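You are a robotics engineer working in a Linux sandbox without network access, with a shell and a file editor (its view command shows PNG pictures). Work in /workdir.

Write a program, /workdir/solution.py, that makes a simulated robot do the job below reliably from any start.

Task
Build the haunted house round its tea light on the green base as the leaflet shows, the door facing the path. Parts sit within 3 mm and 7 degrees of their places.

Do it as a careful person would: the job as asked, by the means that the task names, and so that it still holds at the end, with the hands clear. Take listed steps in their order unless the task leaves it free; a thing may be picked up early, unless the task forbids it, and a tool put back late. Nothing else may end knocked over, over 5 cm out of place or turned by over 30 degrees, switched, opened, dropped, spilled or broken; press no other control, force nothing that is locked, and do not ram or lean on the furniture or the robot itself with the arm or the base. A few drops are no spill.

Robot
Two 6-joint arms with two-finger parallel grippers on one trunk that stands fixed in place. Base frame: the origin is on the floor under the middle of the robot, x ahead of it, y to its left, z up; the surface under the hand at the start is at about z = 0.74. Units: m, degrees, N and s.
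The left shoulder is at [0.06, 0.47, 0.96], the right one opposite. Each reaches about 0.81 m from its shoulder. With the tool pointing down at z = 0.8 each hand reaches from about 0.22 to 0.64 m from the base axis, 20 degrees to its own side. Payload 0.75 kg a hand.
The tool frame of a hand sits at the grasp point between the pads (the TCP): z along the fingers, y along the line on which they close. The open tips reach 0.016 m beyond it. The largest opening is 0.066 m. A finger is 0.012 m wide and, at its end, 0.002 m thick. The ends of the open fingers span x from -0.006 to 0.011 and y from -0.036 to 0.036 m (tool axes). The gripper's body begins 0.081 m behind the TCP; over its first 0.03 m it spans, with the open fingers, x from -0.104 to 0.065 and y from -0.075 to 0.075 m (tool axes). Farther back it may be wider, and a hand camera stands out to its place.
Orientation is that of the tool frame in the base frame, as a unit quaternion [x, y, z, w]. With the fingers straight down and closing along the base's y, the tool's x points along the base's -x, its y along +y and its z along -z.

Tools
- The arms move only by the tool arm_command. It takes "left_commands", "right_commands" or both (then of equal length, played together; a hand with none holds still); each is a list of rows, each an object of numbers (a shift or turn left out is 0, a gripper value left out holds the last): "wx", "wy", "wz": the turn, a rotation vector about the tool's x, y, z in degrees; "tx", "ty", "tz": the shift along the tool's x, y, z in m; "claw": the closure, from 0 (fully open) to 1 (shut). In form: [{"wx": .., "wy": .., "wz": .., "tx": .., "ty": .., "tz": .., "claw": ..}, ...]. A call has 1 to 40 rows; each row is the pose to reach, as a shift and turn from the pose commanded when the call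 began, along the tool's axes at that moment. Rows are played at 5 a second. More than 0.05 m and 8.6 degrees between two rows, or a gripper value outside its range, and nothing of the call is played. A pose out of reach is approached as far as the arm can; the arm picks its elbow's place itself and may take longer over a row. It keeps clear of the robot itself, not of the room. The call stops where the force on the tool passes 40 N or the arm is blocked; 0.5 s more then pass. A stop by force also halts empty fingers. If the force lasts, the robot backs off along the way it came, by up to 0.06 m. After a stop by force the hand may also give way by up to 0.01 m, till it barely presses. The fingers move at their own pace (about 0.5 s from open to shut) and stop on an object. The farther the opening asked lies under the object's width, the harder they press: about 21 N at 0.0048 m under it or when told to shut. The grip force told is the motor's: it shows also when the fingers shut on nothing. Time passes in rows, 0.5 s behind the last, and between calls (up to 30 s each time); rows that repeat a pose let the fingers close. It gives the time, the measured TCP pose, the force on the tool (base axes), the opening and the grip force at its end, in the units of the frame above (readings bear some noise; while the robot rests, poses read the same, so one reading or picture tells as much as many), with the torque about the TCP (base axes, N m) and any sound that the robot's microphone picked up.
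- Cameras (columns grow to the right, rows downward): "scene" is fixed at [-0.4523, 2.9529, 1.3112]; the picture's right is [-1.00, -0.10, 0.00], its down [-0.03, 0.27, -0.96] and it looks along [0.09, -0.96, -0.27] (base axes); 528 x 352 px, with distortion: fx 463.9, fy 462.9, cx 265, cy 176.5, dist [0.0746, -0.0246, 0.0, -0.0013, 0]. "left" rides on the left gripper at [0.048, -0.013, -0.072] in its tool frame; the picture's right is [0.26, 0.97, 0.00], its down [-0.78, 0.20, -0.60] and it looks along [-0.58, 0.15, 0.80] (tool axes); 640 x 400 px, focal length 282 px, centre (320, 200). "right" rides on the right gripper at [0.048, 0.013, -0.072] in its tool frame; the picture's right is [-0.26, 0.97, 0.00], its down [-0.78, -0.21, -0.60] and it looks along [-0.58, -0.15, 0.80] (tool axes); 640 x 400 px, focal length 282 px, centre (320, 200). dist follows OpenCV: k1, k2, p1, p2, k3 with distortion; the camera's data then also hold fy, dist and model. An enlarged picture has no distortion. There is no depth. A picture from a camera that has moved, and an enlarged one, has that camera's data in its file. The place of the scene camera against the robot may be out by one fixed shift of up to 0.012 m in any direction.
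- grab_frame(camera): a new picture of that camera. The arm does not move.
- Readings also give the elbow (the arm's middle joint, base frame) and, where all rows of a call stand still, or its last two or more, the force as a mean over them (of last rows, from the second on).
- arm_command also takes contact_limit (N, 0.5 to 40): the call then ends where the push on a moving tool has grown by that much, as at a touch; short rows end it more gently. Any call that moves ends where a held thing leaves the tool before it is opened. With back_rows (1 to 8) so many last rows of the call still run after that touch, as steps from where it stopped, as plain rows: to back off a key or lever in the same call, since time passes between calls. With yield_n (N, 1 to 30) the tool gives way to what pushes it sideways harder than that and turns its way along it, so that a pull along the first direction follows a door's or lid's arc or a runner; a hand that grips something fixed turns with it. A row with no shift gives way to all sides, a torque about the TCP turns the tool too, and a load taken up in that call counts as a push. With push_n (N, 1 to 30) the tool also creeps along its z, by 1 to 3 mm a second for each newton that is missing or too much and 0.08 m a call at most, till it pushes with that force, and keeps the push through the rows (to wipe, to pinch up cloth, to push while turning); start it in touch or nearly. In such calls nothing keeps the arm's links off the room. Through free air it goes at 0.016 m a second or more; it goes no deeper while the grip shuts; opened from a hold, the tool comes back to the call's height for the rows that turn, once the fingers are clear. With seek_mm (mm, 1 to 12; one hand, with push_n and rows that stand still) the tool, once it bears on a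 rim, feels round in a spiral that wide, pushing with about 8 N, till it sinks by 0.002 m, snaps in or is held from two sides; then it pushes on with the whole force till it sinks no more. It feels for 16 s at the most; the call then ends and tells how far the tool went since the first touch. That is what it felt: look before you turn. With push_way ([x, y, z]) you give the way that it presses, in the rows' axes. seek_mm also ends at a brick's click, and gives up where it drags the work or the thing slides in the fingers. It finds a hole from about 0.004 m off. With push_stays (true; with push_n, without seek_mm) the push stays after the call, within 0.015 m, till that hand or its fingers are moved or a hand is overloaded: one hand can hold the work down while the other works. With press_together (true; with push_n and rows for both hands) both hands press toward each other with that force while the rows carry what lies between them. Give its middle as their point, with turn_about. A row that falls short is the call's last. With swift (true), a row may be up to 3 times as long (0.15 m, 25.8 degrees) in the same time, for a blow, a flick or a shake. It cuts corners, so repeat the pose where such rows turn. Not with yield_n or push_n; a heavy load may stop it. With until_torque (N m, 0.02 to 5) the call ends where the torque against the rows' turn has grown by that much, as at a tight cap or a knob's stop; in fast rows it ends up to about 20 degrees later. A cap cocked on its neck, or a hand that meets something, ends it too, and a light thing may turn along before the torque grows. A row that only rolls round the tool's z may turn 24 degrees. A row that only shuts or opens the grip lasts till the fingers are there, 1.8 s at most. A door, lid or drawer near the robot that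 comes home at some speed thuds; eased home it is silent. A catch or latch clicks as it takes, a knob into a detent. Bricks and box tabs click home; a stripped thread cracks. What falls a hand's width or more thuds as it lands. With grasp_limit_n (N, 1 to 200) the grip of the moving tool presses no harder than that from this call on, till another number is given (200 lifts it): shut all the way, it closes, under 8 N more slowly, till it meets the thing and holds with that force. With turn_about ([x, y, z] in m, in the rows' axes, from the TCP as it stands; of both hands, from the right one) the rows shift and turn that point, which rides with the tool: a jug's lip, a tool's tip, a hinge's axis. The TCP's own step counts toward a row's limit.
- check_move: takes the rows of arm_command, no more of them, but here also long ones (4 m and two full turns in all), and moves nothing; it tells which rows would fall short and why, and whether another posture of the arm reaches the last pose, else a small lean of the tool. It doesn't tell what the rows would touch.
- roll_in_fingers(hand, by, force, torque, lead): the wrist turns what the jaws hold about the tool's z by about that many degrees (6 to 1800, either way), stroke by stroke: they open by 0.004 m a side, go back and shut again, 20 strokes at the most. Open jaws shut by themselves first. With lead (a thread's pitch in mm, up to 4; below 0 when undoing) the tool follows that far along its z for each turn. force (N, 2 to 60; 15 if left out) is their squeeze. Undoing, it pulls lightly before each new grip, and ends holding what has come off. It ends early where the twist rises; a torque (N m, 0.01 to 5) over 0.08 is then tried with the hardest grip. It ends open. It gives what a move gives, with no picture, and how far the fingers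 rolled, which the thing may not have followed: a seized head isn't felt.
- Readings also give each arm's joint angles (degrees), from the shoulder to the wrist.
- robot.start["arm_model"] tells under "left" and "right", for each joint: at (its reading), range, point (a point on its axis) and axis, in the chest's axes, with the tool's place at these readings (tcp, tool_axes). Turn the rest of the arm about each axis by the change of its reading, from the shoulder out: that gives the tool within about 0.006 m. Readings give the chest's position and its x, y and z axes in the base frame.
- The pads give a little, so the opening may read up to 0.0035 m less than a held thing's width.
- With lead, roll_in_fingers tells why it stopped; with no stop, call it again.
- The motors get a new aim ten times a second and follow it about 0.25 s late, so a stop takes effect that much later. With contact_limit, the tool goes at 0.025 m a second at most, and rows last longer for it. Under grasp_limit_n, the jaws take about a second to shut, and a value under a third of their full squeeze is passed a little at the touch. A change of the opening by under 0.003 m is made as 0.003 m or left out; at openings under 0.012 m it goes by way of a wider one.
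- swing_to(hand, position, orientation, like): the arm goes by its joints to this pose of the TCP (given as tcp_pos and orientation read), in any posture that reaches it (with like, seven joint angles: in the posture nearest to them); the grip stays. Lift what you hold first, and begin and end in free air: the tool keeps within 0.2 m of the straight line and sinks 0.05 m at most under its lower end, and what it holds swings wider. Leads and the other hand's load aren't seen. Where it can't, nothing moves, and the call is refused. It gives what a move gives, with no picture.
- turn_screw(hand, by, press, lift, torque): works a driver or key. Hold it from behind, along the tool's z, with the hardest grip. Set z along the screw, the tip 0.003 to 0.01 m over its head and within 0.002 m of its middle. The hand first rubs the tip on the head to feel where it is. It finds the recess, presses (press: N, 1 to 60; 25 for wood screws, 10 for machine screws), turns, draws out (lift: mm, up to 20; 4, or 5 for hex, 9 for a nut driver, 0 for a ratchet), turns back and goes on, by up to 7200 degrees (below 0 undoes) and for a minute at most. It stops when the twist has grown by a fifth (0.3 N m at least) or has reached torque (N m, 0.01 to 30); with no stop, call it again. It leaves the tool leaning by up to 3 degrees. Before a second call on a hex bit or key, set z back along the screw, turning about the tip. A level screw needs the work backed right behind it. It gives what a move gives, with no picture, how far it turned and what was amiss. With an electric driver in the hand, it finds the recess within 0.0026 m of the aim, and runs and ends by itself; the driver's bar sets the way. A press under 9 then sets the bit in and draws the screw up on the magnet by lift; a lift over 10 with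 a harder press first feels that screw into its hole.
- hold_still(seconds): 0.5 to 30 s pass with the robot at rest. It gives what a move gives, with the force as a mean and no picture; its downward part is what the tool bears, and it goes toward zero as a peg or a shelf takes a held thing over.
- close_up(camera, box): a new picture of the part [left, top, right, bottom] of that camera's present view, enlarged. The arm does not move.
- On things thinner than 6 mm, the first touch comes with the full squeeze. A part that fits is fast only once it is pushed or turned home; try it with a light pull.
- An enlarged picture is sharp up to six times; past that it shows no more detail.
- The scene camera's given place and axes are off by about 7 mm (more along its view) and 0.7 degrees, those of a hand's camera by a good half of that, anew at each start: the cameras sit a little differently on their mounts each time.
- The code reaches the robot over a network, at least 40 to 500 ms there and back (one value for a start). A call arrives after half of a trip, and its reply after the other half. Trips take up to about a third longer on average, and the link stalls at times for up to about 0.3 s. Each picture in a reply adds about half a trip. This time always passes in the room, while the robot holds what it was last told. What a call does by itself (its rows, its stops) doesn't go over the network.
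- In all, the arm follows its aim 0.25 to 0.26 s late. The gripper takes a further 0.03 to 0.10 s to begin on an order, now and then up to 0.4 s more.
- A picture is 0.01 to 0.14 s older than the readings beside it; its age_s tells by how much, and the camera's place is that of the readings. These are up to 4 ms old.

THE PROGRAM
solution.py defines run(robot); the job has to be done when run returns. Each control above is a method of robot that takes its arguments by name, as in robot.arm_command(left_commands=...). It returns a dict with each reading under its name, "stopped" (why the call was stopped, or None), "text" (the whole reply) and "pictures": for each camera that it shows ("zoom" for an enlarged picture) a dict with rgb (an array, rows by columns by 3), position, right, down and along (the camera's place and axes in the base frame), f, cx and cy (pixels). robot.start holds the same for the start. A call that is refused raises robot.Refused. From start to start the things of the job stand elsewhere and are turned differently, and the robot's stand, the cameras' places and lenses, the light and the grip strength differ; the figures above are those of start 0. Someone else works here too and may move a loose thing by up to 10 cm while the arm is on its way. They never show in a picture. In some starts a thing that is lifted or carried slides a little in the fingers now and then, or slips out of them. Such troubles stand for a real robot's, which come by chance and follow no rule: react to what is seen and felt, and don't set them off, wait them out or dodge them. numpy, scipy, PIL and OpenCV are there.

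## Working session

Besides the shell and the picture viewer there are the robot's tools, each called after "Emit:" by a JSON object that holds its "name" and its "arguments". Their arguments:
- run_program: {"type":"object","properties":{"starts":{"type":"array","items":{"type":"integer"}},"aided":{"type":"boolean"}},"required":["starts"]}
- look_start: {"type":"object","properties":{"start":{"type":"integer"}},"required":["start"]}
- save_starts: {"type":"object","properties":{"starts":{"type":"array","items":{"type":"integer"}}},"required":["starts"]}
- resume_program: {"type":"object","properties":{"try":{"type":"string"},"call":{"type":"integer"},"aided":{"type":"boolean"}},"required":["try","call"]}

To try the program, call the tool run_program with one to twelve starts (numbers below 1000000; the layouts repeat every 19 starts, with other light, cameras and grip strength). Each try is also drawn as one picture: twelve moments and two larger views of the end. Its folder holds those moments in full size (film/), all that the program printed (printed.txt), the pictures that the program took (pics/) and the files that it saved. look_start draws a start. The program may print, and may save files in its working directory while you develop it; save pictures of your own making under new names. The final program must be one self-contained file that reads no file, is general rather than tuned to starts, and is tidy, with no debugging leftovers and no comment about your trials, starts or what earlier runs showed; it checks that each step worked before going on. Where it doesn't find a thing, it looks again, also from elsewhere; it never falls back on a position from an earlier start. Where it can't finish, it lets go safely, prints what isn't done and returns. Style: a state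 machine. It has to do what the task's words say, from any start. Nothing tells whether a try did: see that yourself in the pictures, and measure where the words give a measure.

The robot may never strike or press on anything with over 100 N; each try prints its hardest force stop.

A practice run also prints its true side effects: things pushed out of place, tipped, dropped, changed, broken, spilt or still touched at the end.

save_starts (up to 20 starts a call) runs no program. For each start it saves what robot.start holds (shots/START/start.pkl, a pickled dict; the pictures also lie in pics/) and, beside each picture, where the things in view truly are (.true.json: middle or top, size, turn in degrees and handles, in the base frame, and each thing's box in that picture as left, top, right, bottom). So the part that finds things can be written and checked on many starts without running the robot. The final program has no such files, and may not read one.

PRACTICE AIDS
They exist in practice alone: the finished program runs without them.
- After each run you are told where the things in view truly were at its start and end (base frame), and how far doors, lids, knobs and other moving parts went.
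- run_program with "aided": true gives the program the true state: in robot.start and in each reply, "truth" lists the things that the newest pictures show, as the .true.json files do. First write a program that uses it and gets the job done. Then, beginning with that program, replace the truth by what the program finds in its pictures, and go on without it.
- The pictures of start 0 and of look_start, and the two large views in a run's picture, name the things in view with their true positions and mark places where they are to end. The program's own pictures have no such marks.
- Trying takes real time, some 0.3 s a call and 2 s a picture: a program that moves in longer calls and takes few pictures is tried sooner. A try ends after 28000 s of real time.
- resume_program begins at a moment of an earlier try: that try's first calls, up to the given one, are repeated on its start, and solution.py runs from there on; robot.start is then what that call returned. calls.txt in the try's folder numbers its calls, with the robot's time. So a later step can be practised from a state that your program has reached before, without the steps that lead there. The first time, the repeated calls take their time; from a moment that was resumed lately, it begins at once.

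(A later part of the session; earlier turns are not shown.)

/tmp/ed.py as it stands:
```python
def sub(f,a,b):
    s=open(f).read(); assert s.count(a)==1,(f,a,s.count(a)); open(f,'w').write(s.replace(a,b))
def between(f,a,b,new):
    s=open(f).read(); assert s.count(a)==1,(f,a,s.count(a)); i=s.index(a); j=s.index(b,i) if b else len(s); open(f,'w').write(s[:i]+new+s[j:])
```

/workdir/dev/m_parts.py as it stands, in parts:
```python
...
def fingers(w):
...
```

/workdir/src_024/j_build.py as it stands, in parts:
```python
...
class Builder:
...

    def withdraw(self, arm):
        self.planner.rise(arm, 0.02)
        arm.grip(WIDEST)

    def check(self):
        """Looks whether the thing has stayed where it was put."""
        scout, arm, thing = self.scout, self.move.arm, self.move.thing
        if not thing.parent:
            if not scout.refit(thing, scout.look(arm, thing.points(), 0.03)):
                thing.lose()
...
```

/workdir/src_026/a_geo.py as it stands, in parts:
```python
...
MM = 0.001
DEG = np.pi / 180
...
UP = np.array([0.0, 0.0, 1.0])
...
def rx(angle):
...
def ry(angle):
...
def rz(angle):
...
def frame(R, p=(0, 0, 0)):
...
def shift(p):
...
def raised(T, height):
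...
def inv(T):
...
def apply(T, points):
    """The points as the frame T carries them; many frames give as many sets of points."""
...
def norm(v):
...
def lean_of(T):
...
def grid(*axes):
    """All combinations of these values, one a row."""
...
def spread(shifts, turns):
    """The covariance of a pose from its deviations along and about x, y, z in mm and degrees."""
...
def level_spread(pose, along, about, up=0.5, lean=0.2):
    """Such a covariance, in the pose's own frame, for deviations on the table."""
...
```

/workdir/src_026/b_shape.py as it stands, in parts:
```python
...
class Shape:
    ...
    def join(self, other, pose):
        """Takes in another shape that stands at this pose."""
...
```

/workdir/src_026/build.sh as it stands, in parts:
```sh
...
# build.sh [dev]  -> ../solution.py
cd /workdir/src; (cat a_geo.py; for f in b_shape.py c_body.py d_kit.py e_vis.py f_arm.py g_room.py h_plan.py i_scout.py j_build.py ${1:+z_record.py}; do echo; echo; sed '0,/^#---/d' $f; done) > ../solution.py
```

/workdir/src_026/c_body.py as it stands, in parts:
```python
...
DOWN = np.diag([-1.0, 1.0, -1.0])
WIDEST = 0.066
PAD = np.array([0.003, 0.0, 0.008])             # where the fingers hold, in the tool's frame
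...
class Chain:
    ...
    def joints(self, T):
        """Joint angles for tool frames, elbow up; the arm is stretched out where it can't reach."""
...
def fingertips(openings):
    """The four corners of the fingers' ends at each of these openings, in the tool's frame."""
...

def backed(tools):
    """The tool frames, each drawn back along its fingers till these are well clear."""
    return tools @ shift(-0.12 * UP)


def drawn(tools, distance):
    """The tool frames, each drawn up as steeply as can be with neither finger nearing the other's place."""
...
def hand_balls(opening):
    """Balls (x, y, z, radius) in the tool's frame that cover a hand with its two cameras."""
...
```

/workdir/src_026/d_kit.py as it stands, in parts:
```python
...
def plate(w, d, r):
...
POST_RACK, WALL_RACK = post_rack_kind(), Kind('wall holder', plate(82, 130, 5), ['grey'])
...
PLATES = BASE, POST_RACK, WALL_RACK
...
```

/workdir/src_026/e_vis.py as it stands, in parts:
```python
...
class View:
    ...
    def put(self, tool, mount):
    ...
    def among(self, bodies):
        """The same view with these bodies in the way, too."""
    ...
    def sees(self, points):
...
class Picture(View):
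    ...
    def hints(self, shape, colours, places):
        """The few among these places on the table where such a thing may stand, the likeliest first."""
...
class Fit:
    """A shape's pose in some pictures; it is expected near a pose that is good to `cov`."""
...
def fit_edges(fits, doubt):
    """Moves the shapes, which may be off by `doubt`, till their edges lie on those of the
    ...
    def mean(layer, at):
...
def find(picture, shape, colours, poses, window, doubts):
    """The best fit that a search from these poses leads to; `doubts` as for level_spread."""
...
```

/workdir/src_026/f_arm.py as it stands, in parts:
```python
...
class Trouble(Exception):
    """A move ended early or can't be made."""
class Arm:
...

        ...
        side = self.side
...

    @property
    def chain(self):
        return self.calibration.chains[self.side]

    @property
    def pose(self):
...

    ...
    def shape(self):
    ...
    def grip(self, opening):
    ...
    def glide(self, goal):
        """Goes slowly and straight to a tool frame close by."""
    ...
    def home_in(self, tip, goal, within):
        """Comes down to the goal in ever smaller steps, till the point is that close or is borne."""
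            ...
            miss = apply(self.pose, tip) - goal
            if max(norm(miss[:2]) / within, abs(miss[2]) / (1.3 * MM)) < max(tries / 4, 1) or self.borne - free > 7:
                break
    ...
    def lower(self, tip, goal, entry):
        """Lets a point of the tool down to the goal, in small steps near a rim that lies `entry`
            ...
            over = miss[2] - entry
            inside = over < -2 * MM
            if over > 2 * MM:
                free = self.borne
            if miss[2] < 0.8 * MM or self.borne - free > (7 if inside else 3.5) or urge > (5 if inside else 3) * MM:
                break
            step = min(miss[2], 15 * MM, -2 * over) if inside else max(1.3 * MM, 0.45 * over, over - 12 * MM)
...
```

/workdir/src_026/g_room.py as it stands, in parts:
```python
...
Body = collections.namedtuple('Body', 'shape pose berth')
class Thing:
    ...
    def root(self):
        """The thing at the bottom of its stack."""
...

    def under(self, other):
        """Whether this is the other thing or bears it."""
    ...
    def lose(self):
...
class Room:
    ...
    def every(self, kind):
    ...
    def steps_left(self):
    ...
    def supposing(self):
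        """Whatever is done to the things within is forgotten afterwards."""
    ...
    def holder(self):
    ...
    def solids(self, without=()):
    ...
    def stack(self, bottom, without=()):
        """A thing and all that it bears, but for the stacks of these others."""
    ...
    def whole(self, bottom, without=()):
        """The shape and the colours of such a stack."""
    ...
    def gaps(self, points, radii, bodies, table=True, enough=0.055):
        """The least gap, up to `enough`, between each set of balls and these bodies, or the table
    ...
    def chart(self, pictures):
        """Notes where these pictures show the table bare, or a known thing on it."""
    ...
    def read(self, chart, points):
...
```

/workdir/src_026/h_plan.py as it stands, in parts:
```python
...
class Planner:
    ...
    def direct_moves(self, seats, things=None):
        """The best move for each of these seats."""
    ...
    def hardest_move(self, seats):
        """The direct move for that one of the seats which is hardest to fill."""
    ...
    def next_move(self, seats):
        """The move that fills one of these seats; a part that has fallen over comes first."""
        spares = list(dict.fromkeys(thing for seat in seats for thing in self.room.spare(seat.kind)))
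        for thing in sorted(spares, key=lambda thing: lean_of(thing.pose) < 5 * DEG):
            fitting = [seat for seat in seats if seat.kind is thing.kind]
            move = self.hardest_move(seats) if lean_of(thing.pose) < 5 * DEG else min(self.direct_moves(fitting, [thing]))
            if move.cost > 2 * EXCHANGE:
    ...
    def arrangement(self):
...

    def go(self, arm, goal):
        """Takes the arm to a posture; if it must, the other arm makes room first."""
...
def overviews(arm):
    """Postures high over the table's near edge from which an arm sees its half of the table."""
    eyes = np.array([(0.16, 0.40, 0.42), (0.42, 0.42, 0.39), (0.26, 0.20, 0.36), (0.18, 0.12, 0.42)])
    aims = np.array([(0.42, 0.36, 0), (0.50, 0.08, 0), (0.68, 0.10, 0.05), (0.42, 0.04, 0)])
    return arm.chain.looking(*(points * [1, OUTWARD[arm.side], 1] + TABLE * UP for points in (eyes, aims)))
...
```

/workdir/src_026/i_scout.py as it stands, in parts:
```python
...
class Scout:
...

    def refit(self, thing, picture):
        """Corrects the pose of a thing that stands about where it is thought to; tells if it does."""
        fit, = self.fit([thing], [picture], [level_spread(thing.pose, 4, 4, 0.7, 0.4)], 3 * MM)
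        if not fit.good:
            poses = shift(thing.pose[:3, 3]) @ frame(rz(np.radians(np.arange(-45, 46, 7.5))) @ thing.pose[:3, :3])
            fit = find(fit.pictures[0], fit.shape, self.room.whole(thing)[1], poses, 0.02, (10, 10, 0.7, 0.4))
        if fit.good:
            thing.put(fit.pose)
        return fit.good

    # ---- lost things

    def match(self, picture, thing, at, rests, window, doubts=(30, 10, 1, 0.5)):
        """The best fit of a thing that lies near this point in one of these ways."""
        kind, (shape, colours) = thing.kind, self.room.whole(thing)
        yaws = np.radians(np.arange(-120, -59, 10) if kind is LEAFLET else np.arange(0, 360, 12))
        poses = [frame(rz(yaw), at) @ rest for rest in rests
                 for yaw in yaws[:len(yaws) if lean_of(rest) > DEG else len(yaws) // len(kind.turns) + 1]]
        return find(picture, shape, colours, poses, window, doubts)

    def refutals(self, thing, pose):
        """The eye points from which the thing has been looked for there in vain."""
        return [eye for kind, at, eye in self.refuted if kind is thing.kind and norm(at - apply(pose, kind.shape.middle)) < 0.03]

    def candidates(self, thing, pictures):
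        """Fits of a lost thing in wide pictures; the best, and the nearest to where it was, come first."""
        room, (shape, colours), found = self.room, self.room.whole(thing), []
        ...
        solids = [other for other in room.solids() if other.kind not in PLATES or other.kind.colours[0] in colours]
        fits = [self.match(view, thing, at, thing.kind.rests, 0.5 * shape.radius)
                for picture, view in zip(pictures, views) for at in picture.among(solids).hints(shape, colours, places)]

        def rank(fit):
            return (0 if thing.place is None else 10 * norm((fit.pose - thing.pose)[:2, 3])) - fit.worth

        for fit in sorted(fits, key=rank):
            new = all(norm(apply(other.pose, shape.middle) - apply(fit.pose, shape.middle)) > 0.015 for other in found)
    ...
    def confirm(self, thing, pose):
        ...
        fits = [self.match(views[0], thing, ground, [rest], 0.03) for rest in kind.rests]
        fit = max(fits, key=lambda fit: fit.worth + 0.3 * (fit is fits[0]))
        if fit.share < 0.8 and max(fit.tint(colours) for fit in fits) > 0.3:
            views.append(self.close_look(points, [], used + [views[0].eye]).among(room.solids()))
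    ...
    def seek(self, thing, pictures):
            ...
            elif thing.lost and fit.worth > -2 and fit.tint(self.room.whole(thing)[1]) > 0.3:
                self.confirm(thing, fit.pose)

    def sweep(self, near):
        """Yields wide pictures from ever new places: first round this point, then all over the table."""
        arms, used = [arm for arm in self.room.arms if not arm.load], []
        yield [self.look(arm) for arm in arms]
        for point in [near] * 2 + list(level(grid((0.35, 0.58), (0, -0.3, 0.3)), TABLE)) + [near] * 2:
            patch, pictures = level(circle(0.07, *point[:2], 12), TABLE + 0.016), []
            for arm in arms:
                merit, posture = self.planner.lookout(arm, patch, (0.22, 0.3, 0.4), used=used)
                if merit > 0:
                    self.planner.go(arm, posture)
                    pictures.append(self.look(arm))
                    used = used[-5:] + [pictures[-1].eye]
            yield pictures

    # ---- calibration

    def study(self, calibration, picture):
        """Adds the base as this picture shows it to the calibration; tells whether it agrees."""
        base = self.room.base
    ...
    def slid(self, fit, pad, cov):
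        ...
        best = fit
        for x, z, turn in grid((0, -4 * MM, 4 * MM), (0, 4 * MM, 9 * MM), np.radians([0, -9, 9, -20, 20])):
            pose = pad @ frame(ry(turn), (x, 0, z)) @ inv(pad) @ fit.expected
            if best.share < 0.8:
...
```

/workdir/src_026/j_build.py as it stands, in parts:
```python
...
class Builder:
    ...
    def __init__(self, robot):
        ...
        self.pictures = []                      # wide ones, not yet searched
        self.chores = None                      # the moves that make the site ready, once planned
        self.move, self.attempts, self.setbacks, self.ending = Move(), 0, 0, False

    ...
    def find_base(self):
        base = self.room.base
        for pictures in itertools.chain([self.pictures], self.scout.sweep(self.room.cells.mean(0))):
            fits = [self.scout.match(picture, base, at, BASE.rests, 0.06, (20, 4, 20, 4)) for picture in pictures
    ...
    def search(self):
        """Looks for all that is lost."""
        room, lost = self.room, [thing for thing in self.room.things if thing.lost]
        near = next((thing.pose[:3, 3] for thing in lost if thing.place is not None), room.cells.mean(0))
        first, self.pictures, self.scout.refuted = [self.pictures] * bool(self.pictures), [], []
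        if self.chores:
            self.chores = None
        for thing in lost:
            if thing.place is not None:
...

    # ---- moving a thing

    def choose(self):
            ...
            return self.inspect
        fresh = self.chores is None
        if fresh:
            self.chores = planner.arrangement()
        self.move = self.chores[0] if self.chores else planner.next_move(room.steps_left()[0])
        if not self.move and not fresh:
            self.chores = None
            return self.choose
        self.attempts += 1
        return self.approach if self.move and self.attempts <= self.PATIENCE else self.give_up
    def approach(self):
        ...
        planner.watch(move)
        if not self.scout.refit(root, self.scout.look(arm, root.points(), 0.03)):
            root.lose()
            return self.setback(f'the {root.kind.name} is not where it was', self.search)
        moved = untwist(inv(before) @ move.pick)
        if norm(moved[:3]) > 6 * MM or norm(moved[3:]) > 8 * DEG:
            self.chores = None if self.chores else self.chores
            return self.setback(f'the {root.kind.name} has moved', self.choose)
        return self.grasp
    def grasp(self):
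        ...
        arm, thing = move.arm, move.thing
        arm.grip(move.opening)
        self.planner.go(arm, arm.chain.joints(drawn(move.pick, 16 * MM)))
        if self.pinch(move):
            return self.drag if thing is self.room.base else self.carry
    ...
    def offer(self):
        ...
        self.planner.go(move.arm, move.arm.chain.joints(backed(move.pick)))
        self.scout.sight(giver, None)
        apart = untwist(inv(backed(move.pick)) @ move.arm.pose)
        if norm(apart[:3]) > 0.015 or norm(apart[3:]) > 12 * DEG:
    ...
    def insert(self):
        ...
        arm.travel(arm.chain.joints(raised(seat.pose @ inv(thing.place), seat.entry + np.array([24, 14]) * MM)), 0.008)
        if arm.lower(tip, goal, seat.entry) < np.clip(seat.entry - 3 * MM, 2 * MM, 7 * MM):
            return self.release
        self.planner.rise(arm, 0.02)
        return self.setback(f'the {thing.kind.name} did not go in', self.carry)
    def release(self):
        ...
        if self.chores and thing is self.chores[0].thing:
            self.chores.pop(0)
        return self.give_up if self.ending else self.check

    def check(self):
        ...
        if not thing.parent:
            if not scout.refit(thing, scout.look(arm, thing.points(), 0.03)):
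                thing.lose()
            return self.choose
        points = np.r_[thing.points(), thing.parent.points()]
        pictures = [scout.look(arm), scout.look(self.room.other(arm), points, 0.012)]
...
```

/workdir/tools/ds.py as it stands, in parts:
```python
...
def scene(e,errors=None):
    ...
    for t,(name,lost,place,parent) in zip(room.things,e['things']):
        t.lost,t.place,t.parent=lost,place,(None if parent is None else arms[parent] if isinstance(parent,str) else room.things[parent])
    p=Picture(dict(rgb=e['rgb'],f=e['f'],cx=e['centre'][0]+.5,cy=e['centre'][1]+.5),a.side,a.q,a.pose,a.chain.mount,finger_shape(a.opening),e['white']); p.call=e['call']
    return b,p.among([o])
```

```bash
cd /workdir/src && python - <<'E'
exec(open('/tmp/ed.py').read())
# overviews
sub('h_plan.py','''    eyes = np.array([(0.16, 0.40, 0.42), (0.42, 0.42, 0.39), (0.26, 0.20, 0.36), (0.18, 0.12, 0.42)])
    aims = np.array([(0.42, 0.36, 0), (0.50, 0.08, 0), (0.68, 0.10, 0.05), (0.42, 0.04, 0)])''',
'''    eyes = np.array([(0.16, 0.4, 0.42), (0.32, 0.5, 0.42), (0.42, 0.42, 0.39), (0.26, 0.2, 0.36), (0.18, 0.12, 0.42)])
    aims = np.array([(0.42, 0.36, 0), (0.32, 0.43, 0), (0.5, 0.08, 0), (0.68, 0.1, 0.05), (0.42, 0.04, 0)])''')
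sub('h_plan.py','''        for thing in sorted(spares, key=lambda thing: lean_of(thing.pose) < 5 * DEG):
            fitting = [seat for seat in seats if seat.kind is thing.kind]
            move = self.hardest_move(seats) if lean_of(thing.pose) < 5 * DEG else min(self.direct_moves(fitting, [thing]))''',
'''        for thing in sorted(spares, key=lambda thing: thing.upright):
            fitting = [seat for seat in seats if seat.kind is thing.kind]
            move = self.hardest_move(seats) if thing.upright else min(self.direct_moves(fitting, [thing]))''')
sub('g_room.py','''    def under(self, other):''','''    @property
    def upright(self):
        return lean_of(self.pose) < 12 * DEG

    def under(self, other):''')
sub('h_plan.py','''    def go(self, arm, goal):''','''    def withdraw(self, arm):
        """Takes the open hand up and away; from under a thing it first draws back along its fingers."""
        balls = hand_balls(arm.opening)
        points = apply(raised(arm.pose, np.arange(1, 12) * 5 * MM), balls[:, :3])
        if lean_of(arm.pose @ frame(DOWN)) > 45 * DEG and self.room.gaps(points, balls[:, 3], self.room.solids(), False).min() < 0:
            arm.glide(backed(arm.pose, 0.04))
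        self.rise(arm, 0.02)

    def go(self, arm, goal):''')
sub('c_body.py','''def backed(tools):
    """The tool frames, each drawn back along its fingers till these are well clear."""
    return tools @ shift(-0.12 * UP)''','''def backed(tools, distance=0.12):
    """The tool frames, each drawn back along its fingers."""
    return tools @ shift(-distance * UP)''')
sub('j_build.py','''        arm.grip(move.opening)
        self.planner.rise(arm, 0.02)
        arm.grip(WIDEST)''','''        arm.grip(move.opening)
        self.planner.withdraw(arm)
        arm.grip(WIDEST)''')
# sweep
between('i_scout.py','    def sweep(self, near):','    # ---- calibration','''    def sweep(self, pictures, near=()):
        """Yields wide pictures: these, or else such as the arms can take at once, and then ever
        new ones of the places that have been seen least, above all near these points."""
        room, used = self.room, []
        arms, places = [arm for arm in room.arms if not arm.load], room.places()[::11] + 0.012 * UP
        places = places[room.gaps(places[:, None], np.zeros(1), room.solids(), False) > 0]
        wanted = np.ones(len(places)) + sum(30 * np.exp(-(norm((places - point)[:, :2]) / 0.15) ** 2) for point in near)
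        close, pictures = cdist(places, places) < 0.08, pictures or [self.look(arm) for arm in arms]
        for _ in range(14):
            yield pictures
            for picture in pictures:
                wanted[picture.among(room.solids()).sees(places) & (norm(places - picture.eye) < 0.5)] *= 0.3
            patch, pictures = np.flatnonzero(close[(close @ wanted).argmax()]), []
            for arm in arms:
                merit, posture = self.planner.lookout(arm, places[patch[np.argsort(-wanted[patch])[:30]]], (0.22, 0.3, 0.4), used=used)
                if merit > 0:
                    self.planner.go(arm, posture)
                    pictures.append(self.look(arm))
                    used = used[-5:] + [pictures[-1].eye]
            wanted[patch] *= 0.3

''')
sub('j_build.py','''        for pictures in itertools.chain([self.pictures], self.scout.sweep(self.room.cells.mean(0))):''','''        for pictures in self.scout.sweep(self.pictures):''')
between('j_build.py','''        room, lost = self.room, [thing for thing in self.room.things if thing.lost]''','    # ---- moving a thing','''        room, scout, lost = self.room, self.scout, [thing for thing in self.room.things if thing.lost]
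        known = [thing for thing in lost if thing.place is not None]
        rounds = scout.sweep(self.pictures, [thing.pose[:3, 3] for thing in known])
        self.pictures, scout.refuted, self.chores = [], [], None if self.chores else self.chores
        for thing in known:
            scout.try_seats(thing)
        while any(thing.lost for thing in lost):
            pictures = next(rounds, None)
            if pictures is None:
                return self.give_up
            for thing in lost:
                if thing.lost:
                    scout.seek(thing, pictures)
            room.chart(pictures)
        return self.choose

''')
# in-hand search
sub('i_scout.py','''        for x, z, turn in grid((0, -4 * MM, 4 * MM), (0, 4 * MM, 9 * MM), np.radians([0, -9, 9, -20, 20])):
            pose = pad @ frame(ry(turn), (x, 0, z)) @ inv(pad) @ fit.expected''','''        for x, z, turn in np.r_[grid((0, -4, 4), (0, 4, 9), (0, -9, 9, -20, 20)), grid([0], (0, 6), range(-96, 97, 8))]:
            pose = pad @ frame(ry(turn * DEG), (x * MM, 0, z * MM)) @ inv(pad) @ fit.expected''')
sub('j_build.py','''        self.scout.sight(giver, None)
''','''        if not all(self.scout.sight(giver, None)):
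            raise Trouble(f'the {move.thing.kind.name} is not seen in the hand')
''')
# lowering
sub('f_arm.py','''            inside = over < -2 * MM
            if over > 2 * MM:
                free = self.borne
            if miss[2] < 0.8 * MM or self.borne - free > (7 if inside else 3.5) or urge > (5 if inside else 3) * MM:
                break''','''            inside, caught = over < -2 * MM, over < -0.7 * MM and norm(miss[:2]) < 2 * MM
            if over > 2 * MM:
                free = self.borne
            if miss[2] < 0.8 * MM or self.borne - free > (9 if caught else 4) or urge > (6 if caught else 3) * MM:
                break''')
E
cat /tmp/d69.txt /tmp/d77.txt | tail -3; ls ../tools/data
```

```text
24_38.pkl
24_39.pkl
24_40.pkl
24_42.pkl
24_44.pkl
24_45.pkl
24_46.pkl
24_47.pkl
24_48.pkl
24_49.pkl
26_71.pkl
26_72.pkl
fall_0_0.pkl
fall_10_0.pkl
fall_11_0.pkl
fall_1_0.pkl
fall_2_0.pkl
fall_3_0.pkl
fall_4_0.pkl
fall_5_0.pkl
fall_6_0.pkl
fall_7_0.pkl
fall_8_0.pkl
fall_9_0.pkl
```

```bash
cd /workdir/src && python - <<'E'
exec(open('/tmp/ed.py').read())
sub('f_arm.py','''            inside, caught = over < -2 * MM, over < -0.7 * MM and norm(miss[:2]) < 2 * MM
''','''            inside = over < -2 * MM
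            caught = inside or over < -0.7 * MM and norm(miss[:2]) < 2 * MM
''')
sub('j_build.py','''        self.chores = None                      # the moves that make the site ready, once planned
''','''        self.chores, self.ready = [], False     # the moves that make the site ready, and whether it is
''')
sub('j_build.py','''self.pictures, scout.refuted, self.chores = [], [], None if self.chores else self.chores''','''self.pictures, self.chores, scout.refuted = [], [], []''')
sub('j_build.py','''        fresh = self.chores is None
        if fresh:
            self.chores = planner.arrangement()
        self.move = self.chores[0] if self.chores else planner.next_move(room.steps_left()[0])
        if not self.move and not fresh:
            self.chores = None
            return self.choose
''','''        fresh = not (self.ready or self.chores)
        if fresh:
            self.chores = planner.arrangement()
        self.move = self.chores[0] if self.chores else planner.next_move(room.steps_left()[0])
        self.ready = bool(self.move) and not self.chores
        if not self.move and not fresh:
            return self.choose
''')
sub('j_build.py','''            self.chores = None if self.chores else self.chores
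''','''            self.chores = []
''')
sub('j_build.py','''            self.chores.pop(0)
''','''            self.chores.pop(0)
            self.ready = not self.chores
''')
sub('j_build.py','''        if self.chores:
            self.chores = None
        if self.ending:''','''        self.chores = []
        if self.ending:''')
between('i_scout.py','    def refit(self, thing, picture):','    # ---- lost things','''    def refit(self, thing, picture):
        """Corrects the pose of a thing that stands about where it is thought to; tells if it does."""
        fit = self.limbered(thing, *self.fit([thing], [picture], [level_spread(thing.pose, 4, 4, 0.7, 0.4)], 3 * MM))
        if not fit.good:
            poses = shift(thing.pose[:3, 3]) @ frame(rz(np.radians(np.arange(-45, 46, 7.5))) @ thing.pose[:3, :3])
            fit = self.limbered(thing, find(fit.pictures[0], *self.room.whole(thing), poses, 0.02, (10, 10, 0.7, 0.4)))
        if fit.good:
            thing.put(fit.pose)
        return fit.good

    def limbered(self, holder, fit):
        """The fit of a holder, made again after finding how the parts lean in its slots."""
        room = self.room
        parts = [part for part in room.stack(holder) if part.parent is holder and part.seat in room.slots]
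        if not parts or fit.share < 0.45:
            return fit
        for part in parts:
            views = [picture.among([Body(room.whole(holder, [part])[0], fit.pose, 0)]) for picture in fit.pictures]
            poses = fit.pose @ part.seat.spot @ frame(rx(np.radians([0, -6, 6])))
            fits = [fit_edges([Fit(views, part.shape, pose, spread((0.7, 0.5, 0.5), (2, 0.7, 0.7)))], 2 * MM)[0] for pose in poses]
            best = max(fits, key=lambda each: each.worth + 0.5 * (each is fits[0]))
            if best.good:
                part.place = inv(fit.pose) @ best.pose
        return fit_edges([Fit(fit.pictures, room.whole(holder)[0], fit.pose, level_spread(fit.pose, 1, 1, 0.7, 0.4))], 2 * MM)[0]

''')
E
sleep 120; cat /tmp/d69.txt /tmp/d77.txt | tail -3; ls ../tools/data | grep 26_
```

```text
26_71.pkl
26_72.pkl
```

```bash
cd /workdir/tools && export OMP_NUM_THREADS=1 && python - <<'E'
exec(open('/tmp/ed.py').read())
sub('ds.py','''room.things[parent])
''','''room.things[parent])
        t.seat=next((s for s in room.slots+sum(room.steps,[]) if s.support is t.parent and s.kind is t.kind and norm((s.spot-t.place)[:3,3])<0.004),None)
''')
sub('ds.py','return b,p.among([o])','return b,p.among([o,room.deck])')
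E
cat > t31.py <<'E'
from ds import *
import time
ims=[]
for n,calls in ((71,(421,426)),(72,(248,287,334))):
    D,_=data(26,n)
    for e in D:
        if e['call'] in calls:
            b,p=scene(e); r=b.room; t=r.every(WALL_RACK)[0]; t.lost=False; t0=time.time()
            f=b.scout.fit([t],[p],[level_spread(t.pose,4,4,.7,.4)],3*MM)[0]; g=b.scout.limbered(t,f)
            print(n,e['call'],round(f.share,2),round(g.share,2),[round(lean_of(x.place)/DEG,1) for x in r.stack(t) if x is not t],round(time.time()-t0,2))
            sh,_=r.whole(t); ims.append(overlay(p,[(sh,g.pose)],f'{n} {e["call"]}',4))
sheet(ims[:2],3,sc=1)
E
python t31.py
```

```text
71 421 0.61 0.92 [np.float64(5.2), np.float64(5.5), np.float64(0.1)] 0.43
71 426 0.66 0.93 [np.float64(5.3), np.float64(4.9), np.float64(0.5)] 0.4
72 248 0.84 0.85 [np.float64(0.4), np.float64(0.2), np.float64(0.1), np.float64(0.5)] 0.38
72 287 0.71 0.71 [np.float64(0.3), np.float64(0.2), np.float64(0.0)] 0.44
72 334 0.71 0.69 [np.float64(0.0), np.float64(0.3)] 0.3
```

View /workdir/pics/a.png

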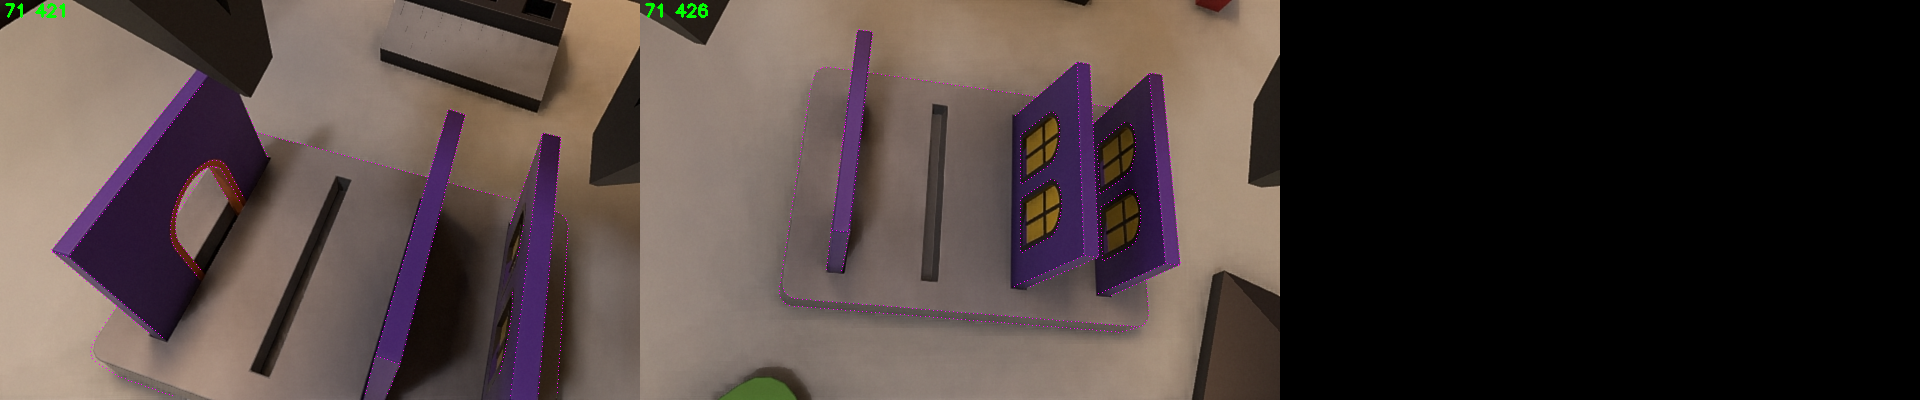

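```bash
cd /workdir/tools && export OMP_NUM_THREADS=1 && ls data | grep 26_; cat > t33.py <<'E'
from ds import *
for f in sorted(glob.glob('data/2*_*.pkl')):
    run,n=map(int,os.path.basename(f)[:-4].split('_')); D,_=data(run,n)
    k=next((i for i,e in enumerate(D) if not e['things'][2][1]),None)
    if k is None: continue
    ref=D[k]; b,_=scene(ref); r=b.room; t=r.every(WALL_RACK)[0]
    def pic(e):
        _,p=scene(e,ref['errors']); return p.among([x for x in r.solids() if x.root is not t])
    sh=r.whole(t)[0]; out=[]
    def both(P): 
        fs=[fit_edges([Fit(P,sh,T,level_spread(T,3,3,1,.5))],3*MM)[0] for T in (t.pose,t.pose@frame(rz(np.pi)))]
        return f'{fs[0].share:.2f}/{fs[1].share:.2f} n{fs[0].count} dw{fs[0].worth-fs[1].worth:.1f}'
    P=[pic(e) for e in D[:8]]; P.sort(key=lambda p:-p.sees(t.points()).mean())
    print(run,n,'all',both(P),'|',' | '.join(both([p]) for p in P if p.sees(t.points()).mean()>.7))
E
python t33.py
```

```text
26_71.pkl
26_72.pkl
24 38 all 0.81/0.78 n1204 dw1.1 | 0.77/0.71 n280 dw1.1 | 0.86/0.81 n258 dw0.8 | 0.69/0.68 n278 dw0.1
24 39 all 0.78/0.72 n902 dw1.8 | 0.84/0.79 n269 dw0.7 | 0.78/0.70 n272 dw1.4 | 0.67/0.66 n275 dw0.2
24 40 all 0.81/0.84 n399 dw-0.3 | 0.85/0.88 n202 dw-0.3
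24 42 all 0.83/0.78 n890 dw1.4 | 0.78/0.71 n296 dw1.2 | 0.85/0.77 n226 dw1.2 | 0.82/0.83 n203 dw-0.1
24 44 all 0.85/0.81 n995 dw1.1 | 0.85/0.77 n257 dw1.2 | 0.92/0.93 n151 dw-0.1 | 0.78/0.71 n272 dw1.1
24 45 all 0.90/0.87 n494 dw0.6 | 0.86/0.82 n238 dw0.6 | 0.90/0.92 n150 dw-0.3
24 46 all 0.78/0.78 n710 dw-0.2 | 0.67/0.72 n261 dw-0.8 | 0.88/0.87 n185 dw0.1
24 48 all 0.82/0.77 n742 dw1.3 | 0.81/0.75 n267 dw0.9 | 0.85/0.82 n182 dw0.5 | 0.78/0.73 n280 dw0.8
24 49 all 0.84/0.80 n698 dw1.1 | 0.85/0.79 n260 dw1.0 | 0.80/0.78 n187 dw0.4
26 71 all 0.83/0.79 n1036 dw1.2 | 0.86/0.76 n253 dw1.6 | 0.82/0.77 n258 dw0.8 | 0.74/0.74 n265 dw0.0
26 72 all 0.76/0.78 n777 dw-0.7 | 0.70/0.75 n276 dw-0.8 | 0.78/0.77 n207 dw0.1
```

```bash
cd /workdir/src && python - <<'E'
exec(open('/tmp/ed.py').read())
sub('i_scout.py','''        fit = max(fits, key=lambda fit: fit.worth + 0.3 * (fit is fits[0]))
        if fit.share < 0.8 and''','''        fit = self.limbered(thing, max(fits, key=lambda fit: fit.worth + 0.3 * (fit is fits[0])))
        if fit.share < 0.8 and''')
sub('i_scout.py','''                self.confirm(thing, fit.pose)

''','''                self.confirm(thing, fit.pose)
        if thing.kind is WALL_RACK and not thing.lost:
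            self.find_door(thing)

    def find_door(self, holder):
        """Makes sure, by looks at the walls' faces, at which end of their holder the door wall stands."""
        room, stack, pictures = self.room, self.room.stack(holder), []
        points, edge_on = np.vstack([thing.points(12) for thing in stack]), apply(holder.pose, grid((-0.2, 0, 0.2), [0], [0.22]))
        for _ in range(3):
            pictures.append(self.close_look(points, stack, [*edge_on, *(picture.eye for picture in pictures)]))
            fits = []
            for turn in (0, np.pi):
                with room.supposing():
                    holder.put(holder.pose @ frame(rz(turn)))
                    fits.append(self.limbered(holder, *self.fit([holder], pictures, [level_spread(holder.pose, 4, 4, 0.7, 0.4)], 4 * MM)))
            if abs(fits[0].worth - fits[1].worth) > 2:
                break
        holder.put(max(fits, key=lambda fit: fit.worth).pose)

''')
sub('i_scout.py','''        fits = [self.match(view, thing, at, thing.kind.rests, 0.5 * shape.radius)
                for picture, view in zip(pictures, views) for at in picture.among(solids).hints(shape, colours, places)]
''','''        fits = [self.match(view, thing, at, thing.kind.rests, 0.5 * shape.radius)
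                for picture, view in zip(pictures, views) for at in picture.among(solids).hints(shape, colours, places)]
        if thing.place is not None:
            tops = [apply(plate.pose, 14 * MM * UP) for plate in solids if plate.kind in PLATES and norm((plate.pose - thing.pose)[:2, 3]) < 0.2]
            fits += [self.match(view, thing, top, [rest], 0.08) for view in views for top in tops if view.sees(top[None])[0]
                     for rest in thing.kind.rests]
''')
E
ls ../tools/data | grep 26_; cat /tmp/d69.txt /tmp/d77.txt | tail -3; ps aux | grep dump | head -3
```

```text
26_71.pkl
26_72.pkl
26_77.pkl
test drop tree [513 56 805]
Setback: dropped
The house is built.
agent     8997  0.0  0.0   4320  2684 ?        S    11:53   0:00 grep dump
```

```bash
cd /workdir/tools && export OMP_NUM_THREADS=1 && grep -n -B3 "holder is not" ../runs/026_start77/trace.txt | cut -c1-160; cat > t31.py <<'E'
from ds import *
import time
ims=[]
for n,calls in ((77,tuple(map(int,sys.argv[1:]))),):
    D,_=data(26,n)
    for e in D:
        if e['call'] in calls:
            b,p=scene(e); r=b.room; t=r.every(POST_RACK)[0]; t.lost=False; t0=time.time()
            f=b.scout.fit([t],[p],[level_spread(t.pose,4,4,.7,.4)],3*MM)[0]; g=b.scout.limbered(t,f)
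            print(n,e['call'],round(f.share,2),round(g.share,2),[round(lean_of(x.place)/DEG,1) for x in r.stack(t) if x is not t],round(time.time()-t0,2))
            sh,_=r.whole(t); ims.append(overlay(p,[(sh,g.pose)],f'{n} {e["call"]}',4))
sheet(ims[:3],3,sc=1)
E
python t31.py $(grep "holder is not" ../runs/026_start77/trace.txt | awk '{print $1}'); (python dump.py 26 70 712 > /tmp/d70.txt 2>&1 &)
```

```text
418- 679 == approach t=1229 cpu=158 tree left cost 1.49 tilt 60 w 8+11 at [483.3 -117.8 744.8] -79 to [316.7 110.7 744.1]
419- 682    fit post holder: s0.00 n0 d[0.0 0.0 0.0][0.0 0.0 0.0]
420- 682    refit post holder False [492.1 -161.9 740.7] -78.7 lean 0.2
421: 682 SETBACK the post holder is not where it was
--
429- 686 == approach t=1245 cpu=161 tree left cost 1.42 tilt 60 w 8+11 at [482.9 -118.5 744.2] -79 to [316.7 110.7 744.1]
430- 690    fit post holder: s0.00 n0 d[0.0 0.0 0.0][0.0 0.0 0.0]
431- 690    refit post holder False [491.4 -162.7 740.3] -79.1 lean 0.2
432: 690 SETBACK the post holder is not where it was
77 682 0.0 0.0 [np.float64(0.0), np.float64(0.0)] 0.01
77 690 0.0 0.0 [np.float64(0.0), np.float64(0.0)] 0.01
```

View /workdir/pics/a.png

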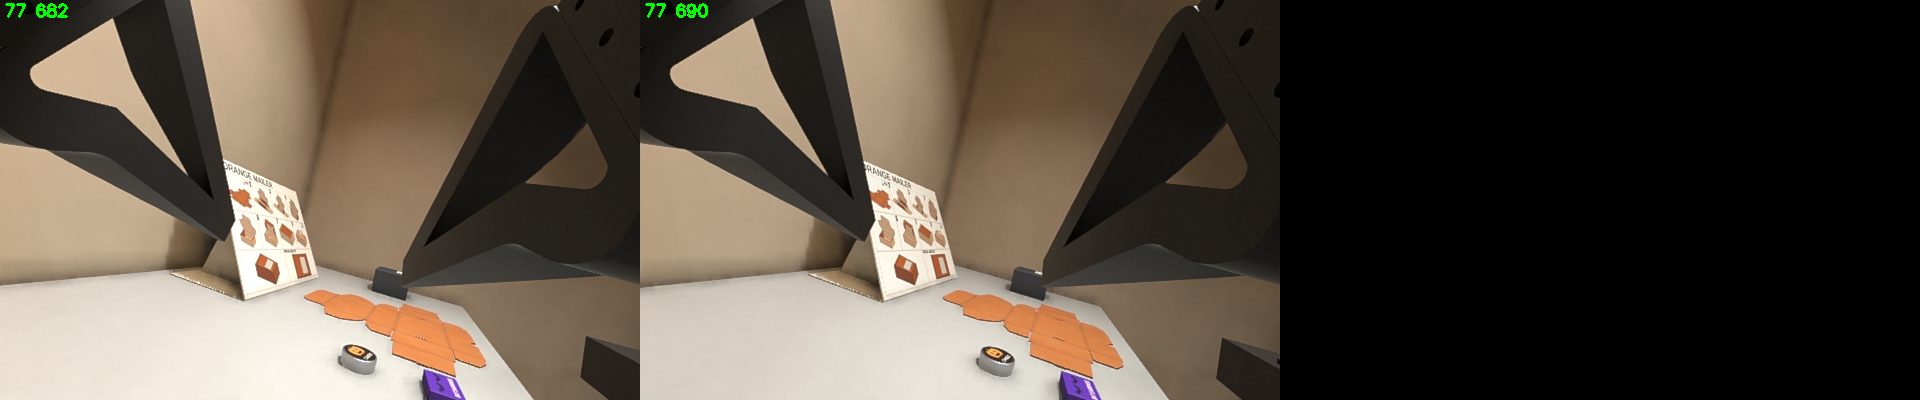

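```bash
cd /workdir/src && python - <<'E'
exec(open('/tmp/ed.py').read())
sub('j_build.py','''        if not self.scout.refit(root, self.scout.look(arm, root.points(), 0.03)):
            root.lose()
            return self.setback(f'the {root.kind.name} is not where it was', self.search)
''','''        if not self.scout.recheck(root, arm):
            return self.setback(f'the {root.kind.name} is not where it was', self.search)
''')
sub('j_build.py','''            if not scout.refit(thing, scout.look(arm, thing.points(), 0.03)):
                thing.lose()
            return self.choose
''','''            scout.recheck(thing, arm)
            return self.choose
''')
sub('i_scout.py','''    def limbered(self, holder, fit):''','''    def recheck(self, thing, arm):
        """Looks by this arm, and if need be from elsewhere, whether a thing stands about where
        it is thought to; if not, it is lost."""
        if not self.refit(thing, self.look(arm, thing.points(), 0.03)):
            if not self.refit(thing, self.close_look(thing.points(), self.room.stack(thing), [arm.view().eye])):
                thing.lose()
        return not thing.lost

    def limbered(self, holder, fit):''')
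sub('j_build.py','''        self.planner.go(arm, arm.chain.joints(drawn(move.pick, 16 * MM)))
''','''        depth = apply(thing.pose, thing.shape.corners)[:, 2].max() - apply(move.pick, fingertips(0.0))[:, 2].min()
        start = drawn(move.pick, np.clip(depth + 4 * MM, 16 * MM, 30 * MM))
        self.planner.go(arm, arm.chain.joints(start))
        arm.home_in(PAD, apply(start, PAD), (move.opening - move.width) / 4)
''')
sub('f_arm.py','''            if max(norm(miss[:2]) / within, abs(miss[2]) / (1.3 * MM)) < max(tries / 4, 1) or self.borne - free > 7:''',
'''            if max(norm(miss[:2]), abs(miss[2]) / 1.4) < within * max(tries / 4, 1) or self.borne - free > 7:''')
sub('j_build.py','''        if arm.lower(tip, goal, seat.entry) < np.clip(seat.entry - 3 * MM, 2 * MM, 7 * MM):
            return self.release
''','''        left, most = arm.lower(tip, goal, seat.entry), np.clip(seat.entry - 4 * MM, 2 * MM, 7 * MM)
        if 3 * MM < left < most:
            self.scout.sight(arm, seat.support)
            left = (thing.pose - seat.pose)[2, 3]
        if left < most:
            return self.release
''')
E
ls ../tools/data | grep 26_;  cat /tmp/d69.txt | tail -2
```

```text
26_69.pkl
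26_71.pkl
26_72.pkl
26_77.pkl
Setback: dropped
The house is built.
```

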